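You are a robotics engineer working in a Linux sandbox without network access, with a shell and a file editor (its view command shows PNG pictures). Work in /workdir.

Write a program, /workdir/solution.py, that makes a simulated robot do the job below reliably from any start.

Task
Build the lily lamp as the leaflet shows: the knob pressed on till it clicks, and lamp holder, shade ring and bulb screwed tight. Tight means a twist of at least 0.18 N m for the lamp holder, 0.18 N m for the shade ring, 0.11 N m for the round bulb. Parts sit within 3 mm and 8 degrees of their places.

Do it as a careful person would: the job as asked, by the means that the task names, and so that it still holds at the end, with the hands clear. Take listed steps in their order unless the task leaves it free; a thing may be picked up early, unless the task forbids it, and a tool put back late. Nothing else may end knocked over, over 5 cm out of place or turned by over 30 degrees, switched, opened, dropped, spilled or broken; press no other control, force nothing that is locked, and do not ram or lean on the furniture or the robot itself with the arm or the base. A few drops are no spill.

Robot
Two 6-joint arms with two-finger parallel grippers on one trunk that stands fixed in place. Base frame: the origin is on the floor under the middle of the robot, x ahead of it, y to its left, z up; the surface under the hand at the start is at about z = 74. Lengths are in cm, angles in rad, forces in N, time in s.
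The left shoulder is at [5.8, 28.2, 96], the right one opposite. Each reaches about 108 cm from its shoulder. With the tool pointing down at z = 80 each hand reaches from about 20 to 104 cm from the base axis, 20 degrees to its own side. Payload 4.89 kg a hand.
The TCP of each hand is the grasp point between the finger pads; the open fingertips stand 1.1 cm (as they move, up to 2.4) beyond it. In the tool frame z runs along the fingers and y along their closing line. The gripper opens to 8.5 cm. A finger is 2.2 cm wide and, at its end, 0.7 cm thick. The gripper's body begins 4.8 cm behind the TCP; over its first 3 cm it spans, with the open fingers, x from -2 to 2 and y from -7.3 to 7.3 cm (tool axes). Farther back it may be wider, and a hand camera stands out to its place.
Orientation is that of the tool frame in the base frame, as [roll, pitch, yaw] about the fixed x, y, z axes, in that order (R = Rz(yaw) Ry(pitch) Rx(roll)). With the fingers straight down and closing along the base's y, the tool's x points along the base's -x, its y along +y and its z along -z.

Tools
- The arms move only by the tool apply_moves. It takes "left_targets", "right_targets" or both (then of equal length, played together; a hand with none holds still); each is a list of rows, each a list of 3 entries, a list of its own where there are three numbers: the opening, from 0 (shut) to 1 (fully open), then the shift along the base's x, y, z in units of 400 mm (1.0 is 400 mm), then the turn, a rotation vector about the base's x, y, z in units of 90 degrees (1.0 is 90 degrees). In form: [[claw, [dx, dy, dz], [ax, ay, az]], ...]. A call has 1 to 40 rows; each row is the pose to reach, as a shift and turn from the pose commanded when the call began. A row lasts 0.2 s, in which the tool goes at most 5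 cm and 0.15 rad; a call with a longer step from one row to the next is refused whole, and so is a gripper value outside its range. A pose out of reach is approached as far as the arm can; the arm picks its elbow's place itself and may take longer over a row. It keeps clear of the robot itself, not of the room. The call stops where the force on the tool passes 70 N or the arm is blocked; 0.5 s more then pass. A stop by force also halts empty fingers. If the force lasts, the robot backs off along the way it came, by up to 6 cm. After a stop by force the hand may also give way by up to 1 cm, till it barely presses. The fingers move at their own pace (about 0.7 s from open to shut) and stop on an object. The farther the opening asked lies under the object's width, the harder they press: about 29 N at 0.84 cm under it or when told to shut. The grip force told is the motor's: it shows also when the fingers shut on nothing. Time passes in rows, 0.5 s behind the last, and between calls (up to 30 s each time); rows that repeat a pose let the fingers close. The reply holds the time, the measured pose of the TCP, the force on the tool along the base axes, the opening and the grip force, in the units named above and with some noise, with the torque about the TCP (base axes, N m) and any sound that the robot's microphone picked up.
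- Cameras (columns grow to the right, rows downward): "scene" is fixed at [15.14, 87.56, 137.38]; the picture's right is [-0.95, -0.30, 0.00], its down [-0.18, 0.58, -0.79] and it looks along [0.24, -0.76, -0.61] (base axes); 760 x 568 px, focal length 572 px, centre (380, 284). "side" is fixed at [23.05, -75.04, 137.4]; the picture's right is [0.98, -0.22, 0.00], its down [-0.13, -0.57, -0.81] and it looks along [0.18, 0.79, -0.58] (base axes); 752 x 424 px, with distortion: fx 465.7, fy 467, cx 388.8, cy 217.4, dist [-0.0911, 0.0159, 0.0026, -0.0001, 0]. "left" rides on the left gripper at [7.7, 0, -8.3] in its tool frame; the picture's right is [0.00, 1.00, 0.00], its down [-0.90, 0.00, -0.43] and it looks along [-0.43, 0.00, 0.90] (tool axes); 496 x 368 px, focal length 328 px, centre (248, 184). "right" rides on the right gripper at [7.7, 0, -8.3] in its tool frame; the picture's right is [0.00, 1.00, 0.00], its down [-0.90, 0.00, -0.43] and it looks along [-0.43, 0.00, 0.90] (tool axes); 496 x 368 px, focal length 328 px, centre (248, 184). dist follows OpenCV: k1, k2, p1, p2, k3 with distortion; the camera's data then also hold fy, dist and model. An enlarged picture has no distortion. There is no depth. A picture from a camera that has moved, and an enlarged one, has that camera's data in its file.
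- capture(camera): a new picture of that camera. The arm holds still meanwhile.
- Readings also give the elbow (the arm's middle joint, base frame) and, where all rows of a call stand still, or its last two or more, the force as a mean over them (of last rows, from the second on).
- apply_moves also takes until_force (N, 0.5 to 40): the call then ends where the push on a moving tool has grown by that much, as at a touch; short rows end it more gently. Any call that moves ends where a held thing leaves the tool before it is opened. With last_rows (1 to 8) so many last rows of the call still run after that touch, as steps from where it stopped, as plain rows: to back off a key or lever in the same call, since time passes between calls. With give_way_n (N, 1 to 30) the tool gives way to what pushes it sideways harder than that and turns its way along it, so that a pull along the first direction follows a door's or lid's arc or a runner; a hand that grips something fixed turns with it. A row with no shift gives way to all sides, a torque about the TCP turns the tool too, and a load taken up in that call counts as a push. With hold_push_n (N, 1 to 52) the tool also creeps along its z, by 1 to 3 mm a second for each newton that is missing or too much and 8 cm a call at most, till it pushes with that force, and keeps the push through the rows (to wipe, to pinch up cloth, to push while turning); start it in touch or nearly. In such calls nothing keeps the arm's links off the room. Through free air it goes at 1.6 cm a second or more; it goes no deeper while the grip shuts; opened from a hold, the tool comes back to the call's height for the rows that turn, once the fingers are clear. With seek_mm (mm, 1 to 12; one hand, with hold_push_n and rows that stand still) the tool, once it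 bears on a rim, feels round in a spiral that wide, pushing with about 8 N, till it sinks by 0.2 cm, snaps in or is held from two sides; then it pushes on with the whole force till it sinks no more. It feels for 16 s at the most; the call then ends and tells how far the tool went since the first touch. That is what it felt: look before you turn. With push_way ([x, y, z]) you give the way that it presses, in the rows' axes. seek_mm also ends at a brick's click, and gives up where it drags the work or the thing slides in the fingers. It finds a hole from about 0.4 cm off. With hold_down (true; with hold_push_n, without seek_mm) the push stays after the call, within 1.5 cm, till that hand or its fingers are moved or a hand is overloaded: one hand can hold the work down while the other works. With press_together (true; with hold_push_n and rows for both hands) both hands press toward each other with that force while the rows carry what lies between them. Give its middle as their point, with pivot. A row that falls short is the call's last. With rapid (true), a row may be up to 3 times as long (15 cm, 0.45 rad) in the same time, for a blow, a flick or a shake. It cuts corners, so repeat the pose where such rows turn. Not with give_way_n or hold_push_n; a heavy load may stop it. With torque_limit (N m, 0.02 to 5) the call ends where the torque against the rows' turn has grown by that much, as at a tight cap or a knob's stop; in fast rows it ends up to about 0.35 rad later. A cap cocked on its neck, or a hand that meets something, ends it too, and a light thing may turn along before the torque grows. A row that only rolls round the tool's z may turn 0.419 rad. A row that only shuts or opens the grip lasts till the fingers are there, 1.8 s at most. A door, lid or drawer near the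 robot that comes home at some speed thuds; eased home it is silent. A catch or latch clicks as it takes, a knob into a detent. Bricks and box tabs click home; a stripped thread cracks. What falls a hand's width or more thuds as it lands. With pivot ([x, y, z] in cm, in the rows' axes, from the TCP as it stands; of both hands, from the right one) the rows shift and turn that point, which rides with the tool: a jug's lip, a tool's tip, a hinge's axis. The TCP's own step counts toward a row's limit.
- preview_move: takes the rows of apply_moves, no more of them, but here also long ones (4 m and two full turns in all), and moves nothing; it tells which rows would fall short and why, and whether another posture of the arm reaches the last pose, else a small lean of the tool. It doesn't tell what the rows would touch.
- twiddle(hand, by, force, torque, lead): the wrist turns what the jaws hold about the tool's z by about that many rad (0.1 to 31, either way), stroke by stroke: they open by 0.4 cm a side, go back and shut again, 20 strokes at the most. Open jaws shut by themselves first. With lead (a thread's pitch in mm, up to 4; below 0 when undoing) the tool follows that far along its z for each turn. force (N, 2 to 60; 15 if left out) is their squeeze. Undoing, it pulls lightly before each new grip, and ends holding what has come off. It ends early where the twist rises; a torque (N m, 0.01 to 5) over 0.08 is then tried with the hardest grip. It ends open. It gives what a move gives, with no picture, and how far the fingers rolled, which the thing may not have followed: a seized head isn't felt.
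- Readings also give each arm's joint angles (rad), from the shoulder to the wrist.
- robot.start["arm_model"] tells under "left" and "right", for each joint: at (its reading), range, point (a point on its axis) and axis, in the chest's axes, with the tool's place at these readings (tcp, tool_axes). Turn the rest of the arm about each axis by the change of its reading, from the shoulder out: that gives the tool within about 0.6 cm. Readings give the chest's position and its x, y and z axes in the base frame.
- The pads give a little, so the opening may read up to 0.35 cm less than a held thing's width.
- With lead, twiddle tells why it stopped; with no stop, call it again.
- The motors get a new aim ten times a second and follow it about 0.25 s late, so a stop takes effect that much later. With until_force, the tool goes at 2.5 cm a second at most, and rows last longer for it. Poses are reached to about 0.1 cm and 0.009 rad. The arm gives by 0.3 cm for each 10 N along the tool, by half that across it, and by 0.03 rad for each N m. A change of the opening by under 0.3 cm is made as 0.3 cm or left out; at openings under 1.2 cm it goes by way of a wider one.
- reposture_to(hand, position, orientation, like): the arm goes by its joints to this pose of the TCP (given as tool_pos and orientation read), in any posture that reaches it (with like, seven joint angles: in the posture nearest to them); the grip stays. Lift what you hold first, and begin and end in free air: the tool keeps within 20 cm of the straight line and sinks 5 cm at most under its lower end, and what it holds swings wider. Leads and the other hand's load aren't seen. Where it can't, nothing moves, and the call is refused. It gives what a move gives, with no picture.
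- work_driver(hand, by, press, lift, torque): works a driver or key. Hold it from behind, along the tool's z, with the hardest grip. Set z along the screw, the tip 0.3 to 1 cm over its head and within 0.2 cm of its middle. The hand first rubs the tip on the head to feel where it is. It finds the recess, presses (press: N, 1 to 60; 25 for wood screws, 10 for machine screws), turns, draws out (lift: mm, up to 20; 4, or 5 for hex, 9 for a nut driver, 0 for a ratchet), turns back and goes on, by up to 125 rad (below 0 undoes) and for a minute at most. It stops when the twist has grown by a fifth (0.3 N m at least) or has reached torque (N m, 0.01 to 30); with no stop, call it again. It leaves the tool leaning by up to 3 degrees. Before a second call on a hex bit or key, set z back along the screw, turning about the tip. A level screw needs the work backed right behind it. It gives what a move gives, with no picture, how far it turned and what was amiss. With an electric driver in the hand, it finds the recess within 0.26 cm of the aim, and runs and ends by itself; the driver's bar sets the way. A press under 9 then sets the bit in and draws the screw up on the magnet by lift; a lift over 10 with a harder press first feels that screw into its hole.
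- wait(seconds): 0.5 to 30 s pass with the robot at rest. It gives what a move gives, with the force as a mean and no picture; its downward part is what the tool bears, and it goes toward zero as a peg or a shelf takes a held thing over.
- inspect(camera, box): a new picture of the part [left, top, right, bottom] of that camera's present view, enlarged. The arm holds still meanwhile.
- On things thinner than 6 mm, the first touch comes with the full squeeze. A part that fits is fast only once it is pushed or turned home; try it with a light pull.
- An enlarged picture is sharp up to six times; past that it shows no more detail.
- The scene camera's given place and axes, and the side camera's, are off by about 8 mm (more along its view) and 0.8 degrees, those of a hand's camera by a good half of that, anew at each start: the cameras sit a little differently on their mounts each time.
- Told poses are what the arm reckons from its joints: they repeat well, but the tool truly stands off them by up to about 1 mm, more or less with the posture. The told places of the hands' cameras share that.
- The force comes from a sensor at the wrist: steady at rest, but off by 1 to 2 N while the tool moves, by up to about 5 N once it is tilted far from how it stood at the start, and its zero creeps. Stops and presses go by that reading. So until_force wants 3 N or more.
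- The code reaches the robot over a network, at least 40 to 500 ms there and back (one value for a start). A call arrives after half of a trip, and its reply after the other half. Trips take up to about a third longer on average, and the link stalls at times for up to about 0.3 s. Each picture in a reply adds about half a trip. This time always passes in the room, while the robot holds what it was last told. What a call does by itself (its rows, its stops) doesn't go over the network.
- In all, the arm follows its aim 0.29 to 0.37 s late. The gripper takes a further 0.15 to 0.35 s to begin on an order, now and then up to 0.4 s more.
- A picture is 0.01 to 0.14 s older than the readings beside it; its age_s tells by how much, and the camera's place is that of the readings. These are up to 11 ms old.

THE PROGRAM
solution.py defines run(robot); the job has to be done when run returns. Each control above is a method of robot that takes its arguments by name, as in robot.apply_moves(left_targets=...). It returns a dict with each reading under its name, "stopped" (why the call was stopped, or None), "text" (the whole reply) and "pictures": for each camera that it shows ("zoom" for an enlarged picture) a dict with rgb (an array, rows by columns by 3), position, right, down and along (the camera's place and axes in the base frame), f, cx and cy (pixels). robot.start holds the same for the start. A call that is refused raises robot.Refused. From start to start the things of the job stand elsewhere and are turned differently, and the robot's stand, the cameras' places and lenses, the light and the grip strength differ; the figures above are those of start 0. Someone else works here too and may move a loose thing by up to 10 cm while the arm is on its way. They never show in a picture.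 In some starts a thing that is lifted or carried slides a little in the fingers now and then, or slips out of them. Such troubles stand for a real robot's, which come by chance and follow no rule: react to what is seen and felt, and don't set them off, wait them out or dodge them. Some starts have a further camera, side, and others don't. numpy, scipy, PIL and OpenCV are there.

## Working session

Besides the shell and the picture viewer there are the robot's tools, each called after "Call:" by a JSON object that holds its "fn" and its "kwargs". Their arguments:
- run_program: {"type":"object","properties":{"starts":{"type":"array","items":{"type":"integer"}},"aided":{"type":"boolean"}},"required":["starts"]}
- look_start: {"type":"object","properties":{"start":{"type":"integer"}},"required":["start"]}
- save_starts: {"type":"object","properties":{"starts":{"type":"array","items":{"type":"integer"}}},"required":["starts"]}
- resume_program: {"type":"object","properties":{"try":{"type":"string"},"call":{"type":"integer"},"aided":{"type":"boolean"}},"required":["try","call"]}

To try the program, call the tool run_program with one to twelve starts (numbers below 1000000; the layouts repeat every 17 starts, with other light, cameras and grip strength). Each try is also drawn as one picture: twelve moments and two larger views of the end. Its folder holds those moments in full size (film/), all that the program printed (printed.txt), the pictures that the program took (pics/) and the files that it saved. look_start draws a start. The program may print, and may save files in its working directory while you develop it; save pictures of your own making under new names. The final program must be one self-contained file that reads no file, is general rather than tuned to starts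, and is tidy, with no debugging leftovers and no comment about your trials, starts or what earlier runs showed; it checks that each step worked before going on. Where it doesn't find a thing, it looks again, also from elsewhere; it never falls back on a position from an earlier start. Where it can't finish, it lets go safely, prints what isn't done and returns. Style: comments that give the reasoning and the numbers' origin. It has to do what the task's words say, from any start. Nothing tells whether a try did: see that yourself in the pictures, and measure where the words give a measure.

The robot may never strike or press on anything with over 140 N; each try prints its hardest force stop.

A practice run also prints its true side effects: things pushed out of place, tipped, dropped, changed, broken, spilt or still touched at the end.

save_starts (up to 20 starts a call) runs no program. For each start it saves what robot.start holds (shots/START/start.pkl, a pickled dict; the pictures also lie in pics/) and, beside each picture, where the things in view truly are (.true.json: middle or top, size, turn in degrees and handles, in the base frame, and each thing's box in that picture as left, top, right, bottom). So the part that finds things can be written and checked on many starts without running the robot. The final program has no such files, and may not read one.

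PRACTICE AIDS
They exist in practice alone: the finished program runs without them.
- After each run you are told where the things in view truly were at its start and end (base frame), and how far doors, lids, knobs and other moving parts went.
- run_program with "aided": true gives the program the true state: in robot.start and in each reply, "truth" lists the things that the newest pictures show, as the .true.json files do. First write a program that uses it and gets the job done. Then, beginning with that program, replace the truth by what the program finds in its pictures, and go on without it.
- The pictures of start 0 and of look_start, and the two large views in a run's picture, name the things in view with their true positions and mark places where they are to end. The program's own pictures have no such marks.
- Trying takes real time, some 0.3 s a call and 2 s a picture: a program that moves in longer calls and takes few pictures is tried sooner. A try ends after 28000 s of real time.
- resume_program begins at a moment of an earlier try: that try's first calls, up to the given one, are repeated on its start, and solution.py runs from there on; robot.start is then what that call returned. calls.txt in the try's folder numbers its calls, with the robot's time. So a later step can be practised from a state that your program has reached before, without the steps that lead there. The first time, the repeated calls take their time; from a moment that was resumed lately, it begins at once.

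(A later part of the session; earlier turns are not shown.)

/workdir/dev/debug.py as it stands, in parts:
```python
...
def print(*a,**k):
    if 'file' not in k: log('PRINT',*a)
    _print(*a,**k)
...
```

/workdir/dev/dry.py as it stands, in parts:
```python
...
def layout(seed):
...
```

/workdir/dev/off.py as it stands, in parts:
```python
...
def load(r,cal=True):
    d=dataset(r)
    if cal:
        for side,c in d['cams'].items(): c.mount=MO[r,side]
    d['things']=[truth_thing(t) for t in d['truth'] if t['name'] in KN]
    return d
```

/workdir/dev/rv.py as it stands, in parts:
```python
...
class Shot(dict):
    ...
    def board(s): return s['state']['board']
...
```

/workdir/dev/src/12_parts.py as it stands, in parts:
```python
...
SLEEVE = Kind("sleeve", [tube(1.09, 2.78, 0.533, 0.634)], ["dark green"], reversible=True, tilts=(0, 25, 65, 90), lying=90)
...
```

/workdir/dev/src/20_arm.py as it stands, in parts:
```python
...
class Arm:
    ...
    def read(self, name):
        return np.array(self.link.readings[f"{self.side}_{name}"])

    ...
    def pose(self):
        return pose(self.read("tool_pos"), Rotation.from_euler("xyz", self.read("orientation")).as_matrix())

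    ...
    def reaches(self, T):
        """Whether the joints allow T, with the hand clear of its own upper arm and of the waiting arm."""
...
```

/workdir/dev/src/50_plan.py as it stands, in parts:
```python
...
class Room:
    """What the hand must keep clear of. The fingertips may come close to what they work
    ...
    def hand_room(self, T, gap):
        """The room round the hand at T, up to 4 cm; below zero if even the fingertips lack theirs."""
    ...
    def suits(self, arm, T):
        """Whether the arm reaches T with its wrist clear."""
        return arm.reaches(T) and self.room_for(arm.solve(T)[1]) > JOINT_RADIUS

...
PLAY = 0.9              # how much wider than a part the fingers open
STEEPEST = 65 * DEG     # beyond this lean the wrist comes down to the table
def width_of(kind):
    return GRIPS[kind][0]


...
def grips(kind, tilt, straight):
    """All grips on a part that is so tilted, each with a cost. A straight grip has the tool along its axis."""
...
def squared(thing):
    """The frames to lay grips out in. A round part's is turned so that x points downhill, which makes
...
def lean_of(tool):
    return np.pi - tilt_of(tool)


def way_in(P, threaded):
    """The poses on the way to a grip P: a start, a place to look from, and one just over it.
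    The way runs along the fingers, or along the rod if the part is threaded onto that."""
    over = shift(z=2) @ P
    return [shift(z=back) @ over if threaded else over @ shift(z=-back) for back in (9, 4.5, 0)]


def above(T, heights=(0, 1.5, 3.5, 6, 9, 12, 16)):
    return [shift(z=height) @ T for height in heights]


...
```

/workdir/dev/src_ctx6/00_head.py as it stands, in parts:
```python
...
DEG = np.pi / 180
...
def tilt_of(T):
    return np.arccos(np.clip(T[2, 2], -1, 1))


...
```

```bash
cd /workdir; cat dev/dry.py; cat dev/debug.py; cat dev/mk.py; cat dev/summ.py; cat dev/ed.py
```

```text
# kinematic dry run on random layouts: python dev/dry.py FIRST LAST
import sys,glob,time,traceback
for f in sorted(glob.glob('/workdir/dev/src/*.py')): exec(compile(open(f).read(),f,'exec'))
np.set_printoptions(precision=1,suppress=True)
class FL:
    readings={f'{s}_{k}':v for s in('left','right') for k,v in dict(grasp_force=0,finger_gap=3).items()}; clicked=False
notes=[]
Arm.pose=property(lambda s:s.T); Arm.gap=property(lambda s:s.g); Arm.roll=property(lambda s:s.roll_at(s.T)); Arm.g=3.0
def play(s,path,**k):
    bad=[T for T in path if not s.reaches(T)]
    if bad:
        q=[s.solve(T) for T in bad]
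        over=max(9 if x is None else np.max(np.maximum(JOINT_LOW-x[0],x[0]-JOINT_HIGH)) for x in q)
        fr=[f.name for f in traceback.extract_stack()[-6:-1] if f.name not in('follow','go','cross','travel')]
        notes.append('rows out %d over %.2f %s %s'%(len(bad),over,s.side,fr[-2:]))
    s.T=path[-1]
Arm.play=play
def set_fingers(s,o): s.opening=o; s.g=o if o else s.g-PLAY
Arm.set_fingers=set_fingers
Hand.look=lambda s,*a:View.__new__(type('V',(View,),dict(camera=s.camera,tool=s.T)))
fit_thing=lambda t,*a:(t,1.0); colour_share=lambda *a:1; fit_load=lambda p,*a:(p,1.0); measure=lambda g,*a:g
fit_lamp=lambda v,f,*a:(f,np.ones(99) if v else np.ones(0)); calibrate=lambda v,f,r:(f,1.0); find_lamp_yaw=lambda v,b,f,m:f
Bench.find_threaded=lambda b,v:b.coming[0] if v else None
def lower(j,h,goal,depth=0):
    h.go(raised(goal@inverse(h.load.pose),h.pose[2,3])); h.go(goal@inverse(h.load.pose),0.5); return True
Builder.lower=lower; Arm.feel=lambda *a:True; Builder.tighten=lambda *a:0.5
Arm.twist=lambda s,a:setattr(s,'T',s.T@spin(z=a))
def stroke(j,h,c): j.turn_about(h,c,STROKE-h.roll); return True
Builder.stroke=stroke
_ma=Builder.move_aside
def ma(j,p): notes.append('aside '+p.thing.kind.name); _ma(j,p)
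Builder.move_aside=ma
def layout(seed):
    rng=np.random.default_rng(seed); j=Builder.__new__(Builder); j.link=FL(); j.tried=[]; b=j.bench=Bench(j.link)
    for h in b.hands: h.T=h.home
    c=np.array([rng.choice([44,44,49,49,54,59,64,74]),rng.uniform(-1,11),BOARD_LEVEL])
    b.board=upright(c-[3,0,0],rng.uniform(-1,1)*DEG); b.foot=upright(c,-90*DEG if rng.random()<0.7 else rng.uniform(0,TURN)); b.sighted_by=b.hands[0]
    R={LARGE:(2,2,31,32),CALYX:(7.5,7.5,13,13),MEDIUM:(2,4,-22,-17),SMALL:(-14,4,-44,-34),LEAF:(-22,-12,8,45),SLEEVE:(-24,-2,-19,43),HOLDER:(-21,-3,-19,16),RING:(-23,-10,-35,15),BULB:(-22,7,-38,9),KNOB:(-23,-6,-31,23)}
    for k in (LARGE,CALYX,MEDIUM,SMALL,LEAF,LEAF,HOLDER,BULB,RING,SLEEVE,SLEEVE,SLEEVE,KNOB):
        tree=cKDTree(np.vstack([t.cloud(0.6)[:,:2] for t in b.lamp+b.fixtures+b.loose]))
        for _ in range(500):
            p=c+[rng.uniform(*R[k][:2]),rng.uniform(*R[k][2:]),0]
            tilt=k.lying if k is BULB or (k is SLEEVE and rng.random()<0.25) or (k in(KNOB,HOLDER) and rng.random()<0.05) else 0
            ax=rot((0,0,rng.uniform(0,TURN)))@rot((0,tilt,0)); t=resting(k,ax,p,BOARD_LEVEL); pts=t.cloud(0.6)
            low=pts[pts[:,2]<pts[:,2].min()+0.15]; lv=np.unique(ground_level(b.board,low))
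            if len(lv)>1 or (lv[0]<BOARD_LEVEL and ground_level(b.board,pts[pts[:,2]<pts[:,2].min()+1]).max()>TABLE_LEVEL): continue
            if tree.query(pts[:,:2])[0].min()>(0.3 if k in(MEDIUM,CALYX,LARGE) else 1.5): b.loose.append(resting(k,ax,p,lv[0])); break
        else: return None
    return j
if __name__=='__main__':
  for seed in range(int(sys.argv[1]),int(sys.argv[2])):
    j=layout(seed); t=time.time(); notes.clear()
    if j is None: continue
    b=j.bench; res='ok'
    try:
        for th in list(b.loose):
            if b.examine(th,b.loose) is None: notes.append('NOVIEW '+th.kind.name)
        for st in STEPS:
            j.link.clicked=False; j.mount(st)
        j.step_back()
    except Setback as e:
        k=STEPS[min(12,len(b.mounted))].kind; res='FAIL step %d %s %s'%(len(b.mounted)+1,e,[(x.middle-b.foot[:3,3],round(tilt_of(x.pose)/DEG)) for x in b.loose if x.kind is k])
    print(seed,b.foot[:2,3],round(yaw_of(b.foot)/DEG),res,[n for n in notes if n!='aside bulb'],'%.0fs'%(time.time()-t),flush=True)


# ======================= DEV ONLY =======================
import pickle, time, traceback, os, sys
np.set_printoptions(precision=2, suppress=True, linewidth=200)
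KN={'stem sleeve':SLEEVE,'stem leaf':LEAF,'green star calyx':CALYX,'large petal whorl':LARGE,'medium petal whorl':MEDIUM,'small petal whorl':SMALL,'lamp holder':HOLDER,'shade ring':RING,'round bulb':BULB,'dimmer knob':KNOB,'lamp foot':FOOT}
KINDS={k.name:k for k in list(KN.values())+[STAND,PEG]}
class DBG: n=0; t=0; truth={}; last=[]; shots=[]; states={}; f=None; job=None; tag=''; events=[]
def log(*a):
    if DBG.f is None: DBG.f=open('log.txt','w')
    print('%4d %6.1f'%(DBG.n,DBG.t),*[('%.2f'%x if isinstance(x,(float,np.floating)) else x) for x in a],file=DBG.f,flush=True)
_print=print
def print(*a,**k):
    if 'file' not in k: log('PRINT',*a)
    _print(*a,**k)
def box_mid(th):
    k=th.kind
    return carry(th.pose,[{LEAF:4.05,CALYX:0.52}.get(k,0),0,{LEAF:1.3,LARGE:1.9,MEDIUM:2.2,SMALL:2.4,FOOT:7.5}.get(k,k.shape.middle[2] if k is not CALYX else 0.6)])
def vs(th,truth=None):
    c=[t for t in (DBG.last if truth is None else truth) if KN.get(t['name']) is th.kind]
    if not c: return 'no truth'
    t=min(c,key=lambda t:norm(box_mid(th)-t['centre'])); k=th.kind
    if k is CALYX: th=min([Thing(k,T) for T in alike(k,th.pose)],key=lambda o:norm(box_mid(o)-t['centre']))
    return 'err %s tilt %.0f/%d'%(box_mid(th)-t['centre'],tilt_of(th.pose)/DEG,t['tilt'])+(' yawerr %.1f'%(wrap(yaw_of(th.pose)-t['yaw']*DEG,k.period)/DEG) if k.period else '')
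_call=Link.call
def call(self,name,**a):
    try: r=_call(self,name,**a)
    finally: DBG.n+=1
    DBG.t=r.get('t',DBG.t)
    if r.get('truth'): DBG.last=r['truth']
    if r.get('heard'): log('  heard',r['heard'])
    if r.get('stopped') and 'grew' not in r['stopped'] and 'as much as was asked' not in r['stopped']: log('  stopped',r['stopped'])
    return r
Link.call=call
def wrapm(cls,name,after=None,before=None):
    f=getattr(cls,name)
    def g(*a,**k):
        old=DBG.tag
        if name not in('look','feel','play','turn_about'): DBG.tag=name
        pre=before(*a,**k) if before else None
        try: r=f(*a,**k)
        finally: DBG.tag=old
        if after: after(r,pre,*a,**k)
        return r
    setattr(cls,name,g)
def flat(things): return [(t.kind.name,t.pose) for t in things]
def state():
    b=DBG.job.bench
    return dict(board=b.board,foot=b.foot,mounted=flat(b.mounted),loose=flat(b.loose),sighted=b.sighted_by and b.sighted_by.side,
                cams={h.side:dict(vars(h.camera)) for h in b.hands},loads={h.side:h.load and flat([h.load])[0] for h in b.hands},opening={h.side:h.opening for h in b.hands},taken=DBG.job.taken and flat([DBG.job.taken]))
def restore(job,s):
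    b=job.bench; b.board,b.foot=s['board'],s['foot']; un=lambda l:[Thing(KINDS[n],T) for n,T in l]
    b.mounted,b.loose=un(s['mounted']),un(s['loose']); job.taken=un(s['taken'])[0] if isinstance(s['taken'],list) else None
    for h in b.hands:
        vars(h.camera).update(s['cams'][h.side]); h.load=s['loads'][h.side] and un([s['loads'][h.side]])[0]; h.opening=s['opening'][h.side]
        if h.side==s['sighted']: b.sighted_by=h
def after_look(v,pre,hand,*a,**k):
    DBG.shots.append(dict(n=DBG.n,tag=DBG.tag,side=hand.side,tool=v.tool,gap=v.gap,f=v.focal,c=v.centre+0.5,truth=DBG.last,state=state(),poses={h.side:(h.pose,h.gap) for h in DBG.job.bench.hands}))
wrapm(Hand,'look',after_look)
def mark(label):
    DBG.states[DBG.n]=state(); log('==',label)
wrapm(Bench,'find_workplace',lambda r,p,b:log('board',b.board[:2,3],yaw_of(b.board)/DEG,'foot',b.foot[:2,3]))
wrapm(Bench,'calibrate_camera',lambda r,p,b,h:log('calib',h.side,(inverse(NOMINAL_MOUNT)@h.camera.mount)[:3,3],rotvec(inverse(NOMINAL_MOUNT)@h.camera.mount)/DEG,vs(b.lamp[0])))
wrapm(Bench,'examine',lambda r,p,b,g,*a:log('examine',g.kind.name,g.middle,'->',r and r.middle,r and 'tilt %.0f'%(tilt_of(r.pose)/DEG),r and vs(r)))
wrapm(Bench,'take_stock',lambda r,p,b,*a:log('stock',len(b.loose),'+',len(b.mounted)),lambda b,*a:mark('take_stock'))
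wrapm(Bench,'survey'); wrapm(Builder,'step_back',None,lambda j:mark('step_back'))
wrapm(Bench,'sight_lamp',lambda r,p,b,h,*a:log('  sight',h.side,'moved',b.foot[:2,3]-p[:2,3],wrap(yaw_of(b.foot)-yaw_of(p))/DEG,vs(b.lamp[0])),lambda b,h,*a:b.foot)
wrapm(Bench,'lamp_views'); wrapm(Bench,'side_view')
wrapm(Bench,'find_threaded',lambda r,*a:log('  threaded',r and vs(r)))
wrapm(Builder,'put_down',None,lambda j,h:mark('put_down'))
wrapm(Builder,'press',lambda r,p,j,h,s:log('  pressed',j.link.clicked),lambda j,h,s:mark('press'))
wrapm(Builder,'screw',None,lambda j,h,s:mark('screw'))
wrapm(Builder,'mount',None,lambda j,s:mark('mount %d %s'%(len(j.bench.mounted),s.kind.name)))
def lean(T): return '%.0f'%(lean_of(T)/DEG)
wrapm(Builder,'take',lambda r,p,j,pl:log('  took gap',pl.arm.gap),lambda j,p:log('  take',p.thing.kind.name,p.arm.side,p.thing.middle,'lean',lean(p.pick),lean(p.goal@inverse(p.thing.pose)@p.pick),'cost',p.cost))
wrapm(Builder,'move_aside',None,lambda j,p:log('  move_aside',p.goal[:3,3],'tilt',tilt_of(p.goal)/DEG))
def after_load(r,old,j,h):
    c=grip_centre(old.kind); log('  load moved',carry(h.load.pose,c)-carry(old.pose,c),rotvec(h.load.pose@inverse(old.pose))/DEG,'old',vs(Thing(old.kind,h.pose@old.pose)),'new',vs(h.held(h.pose)))
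wrapm(Builder,'measure_load',after_load,lambda j,h:h.load)
wrapm(Builder,'aim_at_lamp',lambda r,p,j,h,s:log('  aim moved',j.bench.foot[:2,3]-p[:2,3],wrap(yaw_of(j.bench.foot)-yaw_of(p))/DEG,vs(j.bench.lamp[0])),lambda j,h,s:j.bench.foot)
def felt(r,p,h,*a,**k):
    log('    feel' if len(a)>1 else '    seek',r,np.array(a),'bottom',(h.held(h.pose).pose if h.load else h.pose)[:3,3]-DBG.job.bench.foot[:3,3],'F',h.read('contact_force'),'' if len(a)>1 else h.link.readings['text'].split('chest axes')[-1].split('\n',1)[-1][:300].replace('\n',' | '))
wrapm(Arm,'feel',felt); wrapm(Arm,'seek',felt)
def turned_log(r,p,h,c,angle,*a,**k):
    if abs(angle)>0.1: log('    turn',bool(r),'roll',h.roll,'z',p-BOARD_LEVEL,h.pose[2,3]-BOARD_LEVEL,'F',h.read('contact_force'),'M',h.read('moment'),'gap',h.gap)
    else: DBG.events.append(float(h.read('moment')[2]))
wrapm(Builder,'turn_about',turned_log,lambda h,*a,**k:h.pose[2,3]); Builder.turn_about=staticmethod(Builder.turn_about)
def after_screw(*a): log('    ramp',np.array(DBG.events)); DBG.events=[]
wrapm(Builder,'tighten',after_screw)
wrapm(Builder,'confirm',lambda r,p,j,h,s:log('  confirm seen',vs(r),'SEAT',vs(Thing(s.kind,j.bench.foot@s.seat))))
_fit_thing=fit_thing
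def fit_thing(thing,views,*a,**k):
    r=_fit_thing(thing,views,*a,**k)
    if DBG.tag in('take','measure_load','find_threaded','step_back'): log('    fit',DBG.tag,'worth',r[1],'shift',r[0].middle-thing.middle,'turn',rotvec(r[0].pose@inverse(thing.pose))/DEG)
    return r
_fit_load=fit_load
def fit_load(*a,**k):
    r=_fit_load(*a,**k); log('    fit_load worth',r[1]); return r
_fit_lamp=fit_lamp
def fit_lamp(*a,**k):
    r=_fit_lamp(*a,**k); log('    fit_lamp n',len(r[1]),'worth',r[1].mean() if len(r[1]) else 0.); return r
_colour_share=colour_share
def colour_share(*a,**k):
    r=_colour_share(*a,**k); log('    colour',float(r)); return r
_follow=Arm.follow
def follow(self,path):
    try: _follow(self,path)
    except Setback as e: log('  FOLLOW',e,path[-1][:3,3],self.pose[:3,3],self.link.readings['text'].split('chest axes')[-1][-300:].replace('\n',' | ')); raise
Arm.follow=follow
_init=Builder.__init__
def init(self,robot): _init(self,robot); DBG.job=self
Builder.__init__=init
_run=run
def run(robot):
    try:
        if 'RESUME' in globals():
            d=pickle.loads(RESUME[0]); DBG.n=RESUME[1]
            job=Builder(robot); restore(job,d); resumed(job)
        else: _run(robot)
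    except Exception: log(traceback.format_exc()); _print(traceback.format_exc()[-300:])
    finally:
        log('END',np.array(DBG.events)); pickle.dump(dict(shots=DBG.shots,states=DBG.states),open('dbg.pkl','wb'))
def resumed(job):
    ready=job.get_ready
    def skip(): job.get_ready=ready
    job.get_ready=skip; job.build()
# python dev/mk.py [final | RUN CALL [extra.py]]  -> solution.py
import sys,glob,pickle
s=''.join(open(f).read() for f in sorted(glob.glob('/workdir/dev/src/*.py')))
a=sys.argv[1:]
if a[:1]!=['final']:
    s+=open('/workdir/dev/debug.py').read()
    if len(a)>=2:
        d=pickle.load(open(f'/workdir/runs/{a[0]}/dbg.pkl','rb'))['states'][int(a[1])]
        s+='\nRESUME=(%r,%d)\n'%(pickle.dumps(d),int(a[1]))
    for f in a:
        if f.endswith('.py'): s+=open(f).read()
open('/workdir/solution.py','w').write(s); compile(s,'s','exec')
# python dev/summ.py 021 : one block per run
import sys,glob,re,pickle,numpy as np
for run in sorted(glob.glob(f'/workdir/runs/{sys.argv[1]}_*'),key=lambda r:int(r.split('start')[-1])):
    try: L=open(run+'/log.txt').read().split('\n')
    except OSError: print(run,open(run+'/printed.txt').read()); continue
    n=int(run.split('start')[-1]); print('#',run.split('/')[-1],'layout',n%17,L[-2][:14],'seeks',sum(' seek ' in l for l in L),'aside',sum('move_aside' in l for l in L),'press',sum('== press' in l for l in L),
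      'ramps',[ '%.2f/%d'%(np.mean([float(x) for x in m.split()[-3:]]),len(m.split())) for m in re.findall(r'ramp \[([^\]]*)\]','\n'.join(L)) if m.strip()])
    for l in L:
        if 'PRINT' in l and 'is built' not in l or 'Error' in l or 'Traceback' in l or ('heard' in l and 'snap' not in l) or ('stopped' in l and 'sank' not in l): print('   ',l[:170])
    d=pickle.load(open(run+'/dbg.pkl','rb')); seen={}
    for s in d['shots']:
        for t in s['truth']: seen[t['name']]=t
    if 'lamp foot' in seen:
        f=seen['lamp foot']['yaw']; w=lambda n,p,o:round((seen[n]['yaw']-f-o+p/2)%p-p/2) if n in seen else None
        print('    foot',f,'calyx',w('green star calyx',72,0),'whorls',w('large petal whorl',60,0),w('medium petal whorl',60,30),w('small petal whorl',60,0),'z',[seen[n]['centre'][2] for n in('dimmer knob','lamp holder','shade ring','round bulb') if n in seen])
def sub(f,a,b):
    f='/workdir/dev/src/'+f if '/' not in f else f
    s=open(f).read(); assert s.count(a)==1,(f,s.count(a),a); open(f,'w').write(s.replace(a,b))
def span(f,a,b,new):
    f='/workdir/dev/src/'+f
    s=open(f).read(); assert s.count(a)==1,(f,s.count(a),a); i=s.index(a); j=s.index(b,i+1) if b else len(s); open(f,'w').write(s[:i]+new+s[j:])
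```

```bash
cd /workdir; export OMP_NUM_THREADS=1; cat > dev/t47.py <<'E'
import sys; sys.argv=['x']; __name__='x'
exec(open('/workdir/dev/dry.py').read())
j=layout(108); b=j.bench
print(b.foot[:3,3],b.board[:3,3])
for t in b.loose: print(t.kind.name,t.middle,round(tilt_of(t.pose)/DEG),t.pose[:3,2])
th=[t for t in b.loose if t.kind is SLEEVE and tilt_of(t.pose)>1]
for thing in th:
    rest=[o for o in b.loose if o is not thing]; fast=b.lamp+b.fixtures
    room=Room(b.board,[thing],rest+fast); gap=width_of(SLEEVE)+PLAY
    from collections import Counter; C=Counter()
    for T in squared(thing):
        for cost,G in grips(SLEEVE,tilt_of(T),False):
            P=T@G
            if lean_of(P)>STEEPEST or abs(P[2,1])>0.3: continue
            path=way_in(P,False); path+=above(path[0],(4,8,13))
            r=[all(a.reaches(X) for X in [P]+path[:4]) for a in b.hands]; s=[all(room.suits(a,X) for X in [P]+path[:4]) for a in b.hands]
            print(thing.middle,round(lean_of(P)/DEG),P[:3,2],r,s,[round(room.hand_room(X,gap),1) for X in [P]+path]) if abs(P[2,1])<0.05 else 0
E
python dev/t47.py 2>&1 | head -120
```

```text
[44.   6.6 74.9] [41.   6.6 74.9]
large whorl [46.  37.7 76.7] 0 [0. 0. 1.]
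calyx [51.5 19.6 75.5] 0 [0. 0. 1.]
medium whorl [ 47.1 -12.6  77. ] 0 [0. 0. 1.]
small whorl [ 32.2 -27.4  77.2] 0 [0. 0. 1.]
leaf [25.5 22.8 76.2] 0 [0. 0. 1.]
leaf [30.5 17.2 76.2] 0 [0. 0. 1.]
lamp holder [27.1  0.1 77.4] 0 [0. 0. 1.]
bulb [34.9 -3.6 76.5] 71 [0.7 0.7 0.3]
shade ring [31.7  5.1 75.5] 0 [0. 0. 1.]
sleeve [21.9 10.5 75.1] 90 [-0.4 -0.9  0. ]
sleeve [20.7 17.  75.4] 0 [0. 0. 1.]
sleeve [34.8 25.8 76.3] 0 [0. 0. 1.]
knob [34.  11.3 75.7] 0 [0. 0. 1.]
[21.9 10.5 75.1] 60 [-0.3 -0.8 -0.5] [False, False] [False, False] [-1.0, np.float64(3.3), np.float32(0.0), np.float64(-1.2), 4.0, 4.0, 4.0]
[21.9 10.5 75.1] 60 [-0.3 -0.8 -0.5] [False, False] [False, False] [-1.0, np.float64(3.3), np.float32(0.0), np.float64(-1.2), 4.0, 4.0, 4.0]
[21.9 10.5 75.1] 50 [-0.3 -0.7 -0.6] [False, False] [False, False] [-1.0, 4.0, np.float32(2.4), np.float32(0.0), 4.0, 4.0, 4.0]
[21.9 10.5 75.1] 50 [-0.3 -0.7 -0.6] [False, False] [False, False] [-1.0, 4.0, np.float32(2.4), np.float32(0.0), 4.0, 4.0, 4.0]
[21.9 10.5 75.1] 40 [-0.2 -0.6 -0.8] [False, False] [False, False] [-1.0, np.float64(3.3), np.float64(2.2), np.float64(1.1), np.float64(3.3), np.float64(3.3), np.float64(3.3)]
[21.9 10.5 75.1] 40 [-0.2 -0.6 -0.8] [False, False] [False, False] [-1.0, np.float64(3.3), np.float64(2.2), np.float64(1.1), np.float64(3.3), np.float64(3.3), np.float64(3.3)]
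[21.9 10.5 75.1] 30 [-0.2 -0.5 -0.9] [False, False] [False, False] [-1.0, np.float64(2.4), np.float64(1.5), np.float64(0.7), np.float64(2.4), np.float64(2.4), np.float64(2.4)]
[21.9 10.5 75.1] 30 [-0.2 -0.5 -0.9] [False, False] [False, False] [-1.0, np.float64(2.4), np.float64(1.5), np.float64(0.7), np.float64(2.4), np.float64(2.4), np.float64(2.4)]
[21.9 10.5 75.1] 20 [-0.1 -0.3 -0.9] [False, False] [False, False] [-1.0, np.float64(1.4), np.float64(0.8), np.float64(0.2), np.float64(1.4), np.float64(1.4), np.float64(1.4)]
[21.9 10.5 75.1] 20 [-0.1 -0.3 -0.9] [False, False] [False, False] [-1.0, np.float64(1.4), np.float64(0.8), np.float64(0.2), np.float64(1.4), np.float64(1.4), np.float64(1.4)]
[21.9 10.5 75.1] 10 [-0.1 -0.2 -1. ] [True, False] [False, False] [np.float64(-0.3), np.float64(0.3), np.float64(0.0), np.float64(-0.3), np.float64(0.3), np.float64(0.3), np.float64(0.3)]
[21.9 10.5 75.1] 10 [-0.1 -0.2 -1. ] [True, False] [False, False] [np.float64(-0.3), np.float64(0.3), np.float64(0.0), np.float64(-0.3), np.float64(0.3), np.float64(0.3), np.float64(0.3)]
[21.9 10.5 75.1] 0 [-0. -0. -1.] [True, False] [False, False] [np.float64(-0.8), np.float64(-0.8), np.float64(-0.8), np.float64(-0.8), np.float64(-0.8), np.float64(-0.8), np.float64(-0.8)]
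[21.9 10.5 75.1] 0 [-0. -0. -1.] [True, False] [False, False] [np.float64(-0.8), np.float64(-0.8), np.float64(-0.8), np.float64(-0.8), np.float64(-0.8), np.float64(-0.8), np.float64(-0.8)]
[21.9 10.5 75.1] 60 [ 0.3  0.8 -0.5] [False, False] [False, False] [-1.0, -1.0, np.float64(-11.1), np.float64(-9.5), -1.0, -1.0, -1.0]
[21.9 10.5 75.1] 60 [ 0.3  0.8 -0.5] [False, False] [False, False] [-1.0, -1.0, np.float64(-10.9), np.float64(-9.4), -1.0, -1.0, -1.0]
[21.9 10.5 75.1] 50 [ 0.3  0.7 -0.6] [True, False] [False, False] [-1.0, -1.0, np.float64(-10.0), np.float64(-8.6), -1.0, -1.0, -1.0]
[21.9 10.5 75.1] 50 [ 0.3  0.7 -0.6] [True, False] [False, False] [-1.0, -1.0, np.float64(-9.8), np.float64(-8.5), -1.0, -1.0, -1.0]
[21.9 10.5 75.1] 40 [ 0.2  0.6 -0.8] [True, False] [False, False] [-1.0, -1.0, np.float64(-8.5), np.float64(-7.4), -1.0, -1.0, -1.0]
[21.9 10.5 75.1] 40 [ 0.2  0.6 -0.8] [True, False] [False, False] [-1.0, -1.0, np.float64(-8.4), np.float64(-7.3), -1.0, -1.0, -1.0]
[21.9 10.5 75.1] 30 [ 0.2  0.5 -0.9] [True, False] [False, False] [-1.0, np.float64(-5.3), np.float64(-6.3), np.float64(-5.9), np.float64(-5.3), np.float64(-4.9), np.float64(-4.5)]
[21.9 10.5 75.1] 30 [ 0.2  0.5 -0.9] [True, False] [False, False] [-1.0, np.float64(-5.2), np.float64(-6.3), np.float64(-5.8), np.float64(-5.2), np.float64(-4.8), np.float64(-4.5)]
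[21.9 10.5 75.1] 20 [ 0.1  0.3 -0.9] [True, False] [False, False] [-1.0, np.float64(-3.7), np.float64(-3.2), np.float64(-4.1), np.float64(-3.7), np.float64(-3.7), np.float64(-3.0)]
[21.9 10.5 75.1] 20 [ 0.1  0.3 -0.9] [True, False] [False, False] [-1.0, np.float64(-3.6), np.float64(-3.0), np.float64(-4.0), np.float64(-3.6), np.float64(-3.5), np.float64(-2.8)]
[21.9 10.5 75.1] 10 [ 0.1  0.2 -1. ] [True, False] [False, False] [np.float64(-2.2), np.float64(-2.4), np.float64(-2.1), np.float64(-2.2), np.float64(-2.4), np.float64(-2.4), np.float64(-2.0)]
[21.9 10.5 75.1] 10 [ 0.1  0.2 -1. ] [True, False] [False, False] [np.float64(-2.1), np.float64(-2.2), np.float64(-1.9), np.float64(-2.1), np.float64(-2.2), np.float64(-2.2), np.float64(-1.8)]
[21.9 10.5 75.1] 10 [ 0.1  0.2 -1. ] [True, True] [False, False] [np.float64(-2.2), np.float64(-2.4), np.float64(-2.1), np.float64(-2.2), np.float64(-2.4), np.float64(-2.4), np.float64(-2.0)]
[21.9 10.5 75.1] 10 [ 0.1  0.2 -1. ] [True, True] [False, False] [np.float64(-2.1), np.float64(-2.2), np.float64(-1.9), np.float64(-2.1), np.float64(-2.2), np.float64(-2.2), np.float64(-1.8)]
[21.9 10.5 75.1] 20 [ 0.1  0.3 -0.9] [True, True] [False, False] [-1.0, np.float64(-3.7), np.float64(-3.2), np.float64(-4.1), np.float64(-3.7), np.float64(-3.7), np.float64(-3.0)]
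[21.9 10.5 75.1] 20 [ 0.1  0.3 -0.9] [True, True] [False, False] [-1.0, np.float64(-3.6), np.float64(-3.0), np.float64(-4.0), np.float64(-3.6), np.float64(-3.5), np.float64(-2.8)]
[21.9 10.5 75.1] 30 [ 0.2  0.5 -0.9] [True, True] [False, False] [-1.0, np.float64(-5.3), np.float64(-6.3), np.float64(-5.9), np.float64(-5.3), np.float64(-4.9), np.float64(-4.5)]
[21.9 10.5 75.1] 30 [ 0.2  0.5 -0.9] [True, True] [False, False] [-1.0, np.float64(-5.2), np.float64(-6.3), np.float64(-5.8), np.float64(-5.2), np.float64(-4.8), np.float64(-4.5)]
[21.9 10.5 75.1] 40 [ 0.2  0.6 -0.8] [True, True] [False, False] [-1.0, -1.0, np.float64(-8.5), np.float64(-7.4), -1.0, -1.0, -1.0]
[21.9 10.5 75.1] 40 [ 0.2  0.6 -0.8] [True, True] [False, False] [-1.0, -1.0, np.float64(-8.4), np.float64(-7.3), -1.0, -1.0, -1.0]
[21.9 10.5 75.1] 50 [ 0.3  0.7 -0.6] [True, False] [False, False] [-1.0, -1.0, np.float64(-10.0), np.float64(-8.6), -1.0, -1.0, -1.0]
[21.9 10.5 75.1] 50 [ 0.3  0.7 -0.6] [True, True] [False, False] [-1.0, -1.0, np.float64(-9.8), np.float64(-8.5), -1.0, -1.0, -1.0]
[21.9 10.5 75.1] 60 [ 0.3  0.8 -0.5] [False, False] [False, False] [-1.0, -1.0, np.float64(-11.1), np.float64(-9.5), -1.0, -1.0, -1.0]
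[21.9 10.5 75.1] 60 [ 0.3  0.8 -0.5] [False, False] [False, False] [-1.0, -1.0, np.float64(-10.9), np.float64(-9.4), -1.0, -1.0, -1.0]
[21.9 10.5 75.1] 0 [-0. -0. -1.] [True, True] [False, False] [np.float64(-0.8), np.float64(-0.8), np.float64(-0.8), np.float64(-0.8), np.float64(-0.8), np.float64(-0.8), np.float64(-0.8)]
[21.9 10.5 75.1] 0 [-0. -0. -1.] [True, True] [False, False] [np.float64(-0.8), np.float64(-0.8), np.float64(-0.8), np.float64(-0.8), np.float64(-0.8), np.float64(-0.8), np.float64(-0.8)]
[21.9 10.5 75.1] 10 [-0.1 -0.2 -1. ] [True, True] [False, False] [np.float64(-0.3), np.float64(0.3), np.float64(0.0), np.float64(-0.3), np.float64(0.3), np.float64(0.3), np.float64(0.3)]
[21.9 10.5 75.1] 10 [-0.1 -0.2 -1. ] [True, True] [False, False] [np.float64(-0.3), np.float64(0.3), np.float64(0.0), np.float64(-0.3), np.float64(0.3), np.float64(0.3), np.float64(0.3)]
[21.9 10.5 75.1] 20 [-0.1 -0.3 -0.9] [False, True] [False, False] [-1.0, np.float64(1.4), np.float64(0.8), np.float64(0.2), np.float64(1.4), np.float64(1.4), np.float64(1.4)]
[21.9 10.5 75.1] 20 [-0.1 -0.3 -0.9] [False, True] [False, False] [-1.0, np.float64(1.4), np.float64(0.8), np.float64(0.2), np.float64(1.4), np.float64(1.4), np.float64(1.4)]
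[21.9 10.5 75.1] 30 [-0.2 -0.5 -0.9] [False, True] [False, True] [-1.0, np.float64(2.4), np.float64(1.5), np.float64(0.7), np.float64(2.4), np.float64(2.4), np.float64(2.4)]
[21.9 10.5 75.1] 30 [-0.2 -0.5 -0.9] [False, True] [False, True] [-1.0, np.float64(2.4), np.float64(1.5), np.float64(0.7), np.float64(2.4), np.float64(2.4), np.float64(2.4)]
[21.9 10.5 75.1] 40 [-0.2 -0.6 -0.8] [False, False] [False, False] [-1.0, np.float64(3.3), np.float64(2.2), np.float64(1.1), np.float64(3.3), np.float64(3.3), np.float64(3.3)]
[21.9 10.5 75.1] 40 [-0.2 -0.6 -0.8] [False, False] [False, False] [-1.0, np.float64(3.3), np.float64(2.2), np.float64(1.1), np.float64(3.3), np.float64(3.3), np.float64(3.3)]
[21.9 10.5 75.1] 50 [-0.3 -0.7 -0.6] [False, False] [False, False] [-1.0, 4.0, np.float32(2.4), np.float64(1.5), 4.0, 4.0, 4.0]
[21.9 10.5 75.1] 50 [-0.3 -0.7 -0.6] [False, False] [False, False] [-1.0, 4.0, np.float32(2.4), np.float64(1.5), 4.0, 4.0, 4.0]
[21.9 10.5 75.1] 60 [-0.3 -0.8 -0.5] [False, False] [False, False] [-1.0, np.float32(3.4), np.float32(1.7), np.float32(0.4), 4.0, 4.0, 4.0]
[21.9 10.5 75.1] 60 [-0.3 -0.8 -0.5] [False, False] [False, False] [-1.0, np.float32(3.4), np.float32(1.7), np.float32(0.4), 4.0, 4.0, 4.0]
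[21.9 10.5 75.1] 60 [ 0.3  0.8 -0.5] [False, False] [False, False] [-1.0, -1.0, np.float64(-10.9), np.float64(-9.4), -1.0, -1.0, -1.0]
[21.9 10.5 75.1] 60 [ 0.3  0.8 -0.5] [False, False] [False, False] [-1.0, -1.0, np.float64(-10.9), np.float64(-9.4), -1.0, -1.0, -1.0]
[21.9 10.5 75.1] 50 [ 0.3  0.7 -0.6] [True, True] [False, False] [-1.0, -1.0, np.float64(-9.8), np.float64(-8.5), -1.0, -1.0, -1.0]
[21.9 10.5 75.1] 50 [ 0.3  0.7 -0.6] [True, True] [False, False] [-1.0, -1.0, np.float64(-9.8), np.float64(-8.5), -1.0, -1.0, -1.0]
[21.9 10.5 75.1] 40 [ 0.2  0.6 -0.8] [True, True] [False, False] [-1.0, -1.0, np.float64(-8.4), np.float64(-7.3), -1.0, -1.0, -1.0]
[21.9 10.5 75.1] 40 [ 0.2  0.6 -0.8] [True, True] [False, False] [-1.0, -1.0, np.float64(-8.4), np.float64(-7.3), -1.0, -1.0, -1.0]
[21.9 10.5 75.1] 30 [ 0.2  0.5 -0.9] [True, True] [False, False] [-1.0, np.float64(-5.2), np.float64(-6.3), np.float64(-5.7), np.float64(-5.2), np.float64(-4.8), np.float64(-4.5)]
[21.9 10.5 75.1] 30 [ 0.2  0.5 -0.9] [True, True] [False, False] [-1.0, np.float64(-5.2), np.float64(-6.3), np.float64(-5.7), np.float64(-5.2), np.float64(-4.8), np.float64(-4.5)]
[21.9 10.5 75.1] 20 [ 0.1  0.3 -0.9] [True, True] [False, False] [-1.0, np.float64(-3.6), np.float64(-3.0), np.float64(-4.0), np.float64(-3.6), np.float64(-3.5), np.float64(-2.8)]
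[21.9 10.5 75.1] 20 [ 0.1  0.3 -0.9] [True, True] [False, False] [-1.0, np.float64(-3.6), np.float64(-3.0), np.float64(-4.0), np.float64(-3.6), np.float64(-3.5), np.float64(-2.8)]
[21.9 10.5 75.1] 10 [ 0.1  0.2 -1. ] [True, True] [False, False] [np.float64(-2.0), np.float64(-2.2), np.float64(-1.9), np.float64(-2.0), np.float64(-2.2), np.float64(-2.2), np.float64(-1.8)]
[21.9 10.5 75.1] 10 [ 0.1  0.2 -1. ] [True, True] [False, False] [np.float64(-2.0), np.float64(-2.2), np.float64(-1.9), np.float64(-2.0), np.float64(-2.2), np.float64(-2.2), np.float64(-1.8)]
[21.9 10.5 75.1] 0 [ 0.  0. -1.] [True, True] [False, False] [np.float64(-0.8), np.float64(-0.8), np.float64(-0.8), np.float64(-0.8), np.float64(-0.8), np.float64(-0.8), np.float64(-0.8)]
[21.9 10.5 75.1] 0 [ 0.  0. -1.] [True, True] [False, False] [np.float64(-0.8), np.float64(-0.8), np.float64(-0.8), np.float64(-0.8), np.float64(-0.8), np.float64(-0.8), np.float64(-0.8)]
[21.9 10.5 75.1] 60 [-0.3 -0.8 -0.5] [False, False] [False, False] [-1.0, np.float32(3.4), np.float32(1.6), np.float32(0.6), 4.0, 4.0, 4.0]
[21.9 10.5 75.1] 60 [-0.3 -0.8 -0.5] [False, False] [False, False] [-1.0, np.float32(3.4), np.float32(1.7), np.float32(0.4), 4.0, 4.0, 4.0]
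[21.9 10.5 75.1] 50 [-0.3 -0.7 -0.6] [False, False] [False, False] [-1.0, 4.0, np.float32(2.2), np.float64(1.6), 4.0, 4.0, 4.0]
[21.9 10.5 75.1] 50 [-0.3 -0.7 -0.6] [False, False] [False, False] [-1.0, 4.0, np.float32(2.4), np.float64(1.5), 4.0, 4.0, 4.0]
[21.9 10.5 75.1] 40 [-0.2 -0.6 -0.8] [False, False] [False, False] [-1.0, np.float64(3.5), np.float64(2.4), np.float64(1.3), np.float64(3.5), np.float64(3.5), np.float64(3.5)]
[21.9 10.5 75.1] 40 [-0.2 -0.6 -0.8] [False, False] [False, False] [-1.0, np.float64(3.3), np.float64(2.2), np.float64(1.1), np.float64(3.3), np.float64(3.3), np.float64(3.3)]
[21.9 10.5 75.1] 30 [-0.2 -0.5 -0.9] [False, True] [False, True] [-1.0, np.float64(2.6), np.float64(1.7), np.float64(0.8), np.float64(2.6), np.float64(2.6), np.float64(2.6)]
[21.9 10.5 75.1] 30 [-0.2 -0.5 -0.9] [False, True] [False, True] [-1.0, np.float64(2.4), np.float64(1.5), np.float64(0.7), np.float64(2.4), np.float64(2.4), np.float64(2.4)]
[21.9 10.5 75.1] 20 [-0.1 -0.3 -0.9] [False, True] [False, False] [-1.0, np.float64(1.5), np.float64(1.0), np.float64(0.4), np.float64(1.5), np.float64(1.5), np.float64(1.5)]
[21.9 10.5 75.1] 20 [-0.1 -0.3 -0.9] [False, True] [False, False] [-1.0, np.float64(1.4), np.float64(0.8), np.float64(0.2), np.float64(1.4), np.float64(1.4), np.float64(1.4)]
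[21.9 10.5 75.1] 10 [-0.1 -0.2 -1. ] [True, True] [False, False] [np.float64(-0.1), np.float64(0.5), np.float64(0.2), np.float64(-0.1), np.float64(0.5), np.float64(0.5), np.float64(0.5)]
[21.9 10.5 75.1] 10 [-0.1 -0.2 -1. ] [True, True] [False, False] [np.float64(-0.3), np.float64(0.3), np.float64(0.0), np.float64(-0.3), np.float64(0.3), np.float64(0.3), np.float64(0.3)]
[21.9 10.5 75.1] 10 [-0.1 -0.2 -1. ] [True, False] [False, False] [np.float64(-0.1), np.float64(0.5), np.float64(0.2), np.float64(-0.1), np.float64(0.5), np.float64(0.5), np.float64(0.5)]
[21.9 10.5 75.1] 10 [-0.1 -0.2 -1. ] [True, False] [False, False] [np.float64(-0.3), np.float64(0.3), np.float64(0.0), np.float64(-0.3), np.float64(0.3), np.float64(0.3), np.float64(0.3)]
[21.9 10.5 75.1] 20 [-0.1 -0.3 -0.9] [False, False] [False, False] [-1.0, np.float64(1.5), np.float64(1.0), np.float64(0.4), np.float64(1.5), np.float64(1.5), np.float64(1.5)]
[21.9 10.5 75.1] 20 [-0.1 -0.3 -0.9] [False, False] [False, False] [-1.0, np.float64(1.4), np.float64(0.8), np.float64(0.2), np.float64(1.4), np.float64(1.4), np.float64(1.4)]
[21.9 10.5 75.1] 30 [-0.2 -0.5 -0.9] [False, False] [False, False] [-1.0, np.float64(2.6), np.float64(1.7), np.float64(0.8), np.float64(2.6), np.float64(2.6), np.float64(2.6)]
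[21.9 10.5 75.1] 30 [-0.2 -0.5 -0.9] [False, False] [False, False] [-1.0, np.float64(2.4), np.float64(1.5), np.float64(0.7), np.float64(2.4), np.float64(2.4), np.float64(2.4)]
[21.9 10.5 75.1] 40 [-0.2 -0.6 -0.8] [False, False] [False, False] [-1.0, np.float64(3.5), np.float64(2.4), np.float64(1.3), np.float64(3.5), np.float64(3.5), np.float64(3.5)]
[21.9 10.5 75.1] 40 [-0.2 -0.6 -0.8] [False, False] [False, False] [-1.0, np.float64(3.3), np.float64(2.2), np.float64(1.1), np.float64(3.3), np.float64(3.3), np.float64(3.3)]
[21.9 10.5 75.1] 50 [-0.3 -0.7 -0.6] [False, False] [False, False] [-1.0, 4.0, np.float32(2.2), np.float32(0.2), 4.0, 4.0, 4.0]
[21.9 10.5 75.1] 50 [-0.3 -0.7 -0.6] [False, False] [False, False] [-1.0, 4.0, np.float32(2.4), np.float32(0.0), 4.0, 4.0, 4.0]
[21.9 10.5 75.1] 60 [-0.3 -0.8 -0.5] [False, False] [False, False] [-1.0, np.float64(3.3), np.float32(0.0), np.float64(-1.2), 4.0, 4.0, 4.0]
[21.9 10.5 75.1] 60 [-0.3 -0.8 -0.5] [False, False] [False, False] [-1.0, np.float64(3.3), np.float32(0.0), np.float64(-1.2), 4.0, 4.0, 4.0]
[21.9 10.5 75.1] 0 [ 0.  0. -1.] [True, False] [False, False] [np.float64(-0.8), np.float64(-0.8), np.float64(-0.8), np.float64(-0.8), np.float64(-0.8), np.float64(-0.8), np.float64(-0.8)]
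[21.9 10.5 75.1] 0 [ 0.  0. -1.] [True, False] [False, False] [np.float64(-0.8), np.float64(-0.8), np.float64(-0.8), np.float64(-0.8), np.float64(-0.8), np.float64(-0.8), np.float64(-0.8)]
[21.9 10.5 75.1] 10 [ 0.1  0.2 -1. ] [True, False] [False, False] [np.float64(-2.0), np.float64(-2.2), np.float64(-1.9), np.float64(-2.0), np.float64(-2.2), np.float64(-2.2), np.float64(-1.8)]
[21.9 10.5 75.1] 10 [ 0.1  0.2 -1. ] [True, False] [False, False] [np.float64(-2.0), np.float64(-2.2), np.float64(-1.9), np.float64(-2.0), np.float64(-2.2), np.float64(-2.2), np.float64(-1.8)]
[21.9 10.5 75.1] 20 [ 0.1  0.3 -0.9] [True, False] [False, False] [-1.0, np.float64(-3.6), np.float64(-3.0), np.float64(-4.0), np.float64(-3.6), np.float64(-3.5), np.float64(-2.8)]
[21.9 10.5 75.1] 20 [ 0.1  0.3 -0.9] [True, False] [False, False] [-1.0, np.float64(-3.6), np.float64(-3.0), np.float64(-4.0), np.float64(-3.6), np.float64(-3.5), np.float64(-2.8)]
[21.9 10.5 75.1] 30 [ 0.2  0.5 -0.9] [True, False] [False, False] [-1.0, np.float64(-5.2), np.float64(-6.3), np.float64(-5.7), np.float64(-5.2), np.float64(-4.8), np.float64(-4.5)]
[21.9 10.5 75.1] 30 [ 0.2  0.5 -0.9] [True, False] [False, False] [-1.0, np.float64(-5.2), np.float64(-6.3), np.float64(-5.7), np.float64(-5.2), np.float64(-4.8), np.float64(-4.5)]
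[21.9 10.5 75.1] 40 [ 0.2  0.6 -0.8] [True, False] [False, False] [-1.0, -1.0, np.float64(-8.4), np.float64(-7.3), -1.0, -1.0, -1.0]
[21.9 10.5 75.1] 40 [ 0.2  0.6 -0.8] [True, False] [False, False] [-1.0, -1.0, np.float64(-8.4), np.float64(-7.3), -1.0, -1.0, -1.0]
[21.9 10.5 75.1] 50 [ 0.3  0.7 -0.6] [True, False] [False, False] [-1.0, -1.0, np.float64(-9.8), np.float64(-8.5), -1.0, -1.0, -1.0]
[21.9 10.5 75.1] 50 [ 0.3  0.7 -0.6] [True, False] [False, False] [-1.0, -1.0, np.float64(-9.8), np.float64(-8.5), -1.0, -1.0, -1.0]
[21.9 10.5 75.1] 60 [ 0.3  0.8 -0.5] [False, False] [False, False] [-1.0, -1.0, np.float64(-10.9), np.float64(-9.4), -1.0, -1.0, -1.0]
[21.9 10.5 75.1] 60 [ 0.3  0.8 -0.5] [False, False] [False, False] [-1.0, -1.0, np.float64(-10.9), np.float64(-9.4), -1.0, -1.0, -1.0]
```

```bash
cd /workdir; ls shots | head -50 | tr '\n' ' '; ls shots/0 shots/0/pics; python - <<'E'
import json,glob
rows=[]
for d in sorted(glob.glob('/workdir/shots/*'),key=lambda s:int(s.split('/')[-1])):
    seen={}
    for f in glob.glob(d+'/pics/*.true.json'):
        j=json.load(open(f)); 
        th=j if isinstance(j,list) else j.get('things',j)
        for t in th: seen[(t['name'],tuple(t.get('centre',t.get('top',[0]))))]=t
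    foot=[t for t in seen.values() if t['name']=='lamp foot']
    parts=sorted([t for t in seen.values() if 'centre' in t],key=lambda t:t['centre'][0])[:2]
    print(d.split('/')[-1],foot and foot[0]['centre'],[(t['name'],t['centre'],t.get('tilt')) for t in parts])
E
```

```text
0 1 10 11 12 13 14 15 16 2 3 4 5 6 7 8 9 shots/0:
pics
start.pkl

shots/0/pics:
000_left.json
000_left.png
000_left.true.json
000_right.json
000_right.png
000_right.true.json
000_scene.json
000_scene.png
000_scene.true.json
000_side.json
000_side.png
000_side.true.json
0 [49.0, 10.0, 82.4] [('stem sleeve', [25.6, 24.1, 75.1], 90), ('stem leaf', [26.6, 34.1, 75.3], 0)]
1 [74.0, 5.0, 82.4] [('stem sleeve', [50.6, 33.7, 75.1], 90), ('stem sleeve', [54.5, 14.5, 76.3], 0)]
2 [44.0, 5.0, 82.4] [('stem sleeve', [20.8, 25.5, 75.1], 90), ('stem sleeve', [23.7, 3.6, 76.3], 0)]
3 [49.0, 10.0, 82.4] [('shade ring', [27.3, 6.1, 75.2], 17), ('dimmer knob', [27.3, 30.9, 74.8], 0)]
4 [53.4, 10.6, 82.4] [('stem sleeve', [30.9, 19.9, 75.1], 90), ('lamp holder', [34.0, 13.2, 77.3], 0)]
5 [43.8, 0.3, 82.4] [('stem leaf', [22.0, 45.0, 74.8], 36), ('lamp holder', [24.1, -11.4, 77.3], 0)]
6 [74.0, 5.0, 82.4] [('stem sleeve', [50.7, 8.9, 75.1], 90), ('dimmer knob', [52.1, -23.4, 74.8], 0)]
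7 [53.2, 6.4, 82.4] [('stem leaf', [33.4, 49.1, 76.2], 0), ('shade ring', [35.1, 9.6, 75.5], 0)]
8 [49.0, 0.0, 82.4] [('dimmer knob', [27.1, 21.8, 74.8], 0), ('stem leaf', [32.5, 24.5, 76.2], 0)]
9 [59.0, 0.0, 82.4] [('stem sleeve', [35.4, 9.6, 75.1], 90), ('stem sleeve', [37.1, -5.1, 75.4], 0)]
10 [49.0, 8.3, 82.4] [('stem sleeve', [25.4, 25.1, 75.1], 90), ('stem sleeve', [26.3, 7.2, 75.1], 90)]
11 [44.2, -0.1, 82.4] [('dimmer knob', [27.4, 8.9, 75.2], 29), ('lamp holder', [28.8, -4.3, 77.3], 0)]
12 [53.6, 11.0, 82.4] [('stem sleeve', [31.0, 8.2, 75.1], 90), ('stem leaf', [33.6, 19.7, 76.2], 0)]
13 [44.0, 5.0, 82.4] [('shade ring', [24.2, -26.7, 75.5], 0), ('stem leaf', [25.3, 25.2, 75.8], 6)]
14 [49.0, 10.0, 82.4] [('stem sleeve', [26.0, 7.0, 75.1], 90), ('shade ring', [27.5, -12.6, 75.2], 18)]
15 [44.0, 10.0, 82.4] [('shade ring', [22.6, -17.6, 75.2], 19), ('stem sleeve', [24.0, 7.3, 76.3], 0)]
16 [48.8, 4.9, 82.4] [('round bulb', [27.5, 10.4, 76.1], 59), ('stem leaf', [29.2, 26.1, 76.2], 0)]
```

View /workdir/start0/pics/000_scene.png

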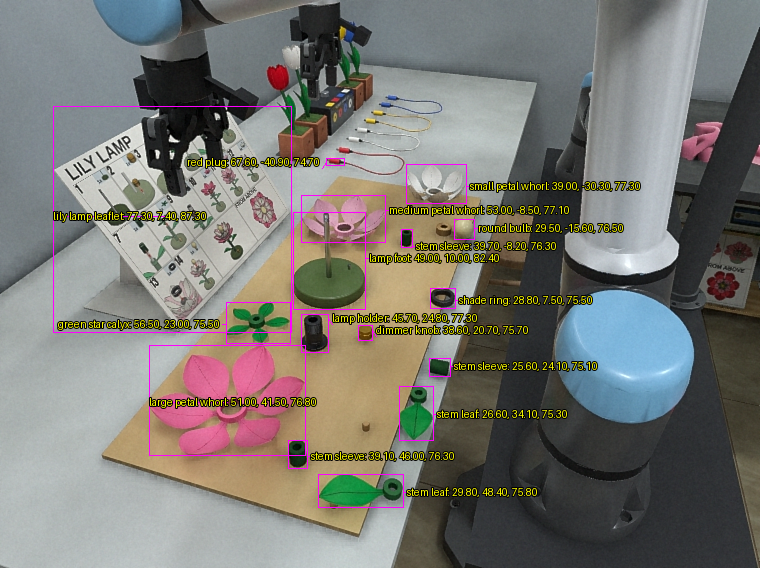

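View /workdir/shots/0/pics/000_side.png

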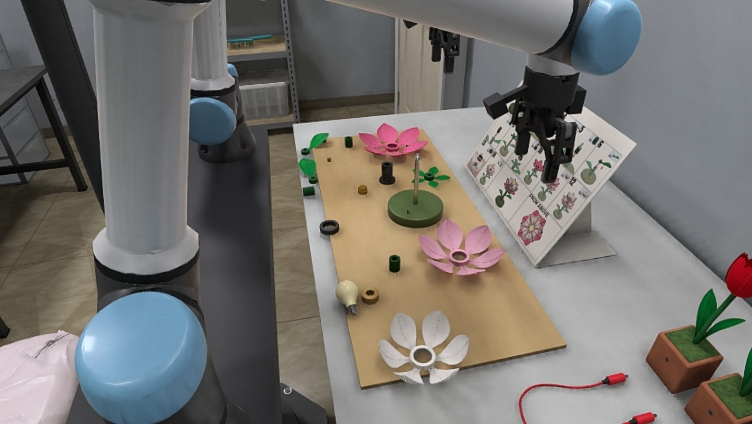

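```bash
cd /workdir; cat shots/0/pics/000_side.json; cat shots/0/pics/000_scene.json; ls shots/*/pics/000_side.png | tr '\n' ' '; ls runs | tail -30 | tr '\n' ' '
```

```text
{"position": [23.05, -75.04, 137.4], "right": [0.9758, -0.2189, 0.0], "down": [-0.1277, -0.5691, -0.8123], "along": [0.1778, 0.7926, -0.5833], "f": 465.7, "cx": 388.8, "cy": 217.4, "fy": 467.0, "dist": [-0.0911, 0.0159, 0.0026, -0.0001, 0], "model": "radial", "age_s": 0.036}{"position": [15.14, 87.56, 137.38], "right": [-0.9544, -0.2987, 0.0], "down": [-0.1815, 0.58, -0.7941], "along": [0.2372, -0.7579, -0.6078], "f": 572.2, "cx": 380.0, "cy": 284.0, "age_s": 0.018}shots/0/pics/000_side.png shots/1/pics/000_side.png shots/10/pics/000_side.png shots/11/pics/000_side.png shots/12/pics/000_side.png shots/13/pics/000_side.png shots/14/pics/000_side.png shots/15/pics/000_side.png shots/16/pics/000_side.png shots/2/pics/000_side.png shots/3/pics/000_side.png shots/4/pics/000_side.png shots/5/pics/000_side.png shots/6/pics/000_side.png shots/7/pics/000_side.png shots/8/pics/000_side.png shots/9/pics/000_side.png 020_start23 021_start30 021_start31 021_start32 021_start33 021_start34 021_start35 021_start39 021_start40 022_start30 023_start30 024_start30 025_start30 025_start32 025_start35 025_start36 025_start37 025_start38 025_start41 025_start42 025_start43 025_start44 025_start45 025_start46 026_start35 026_start36 026_start38 026_start47 026_start48 026_start50 
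```

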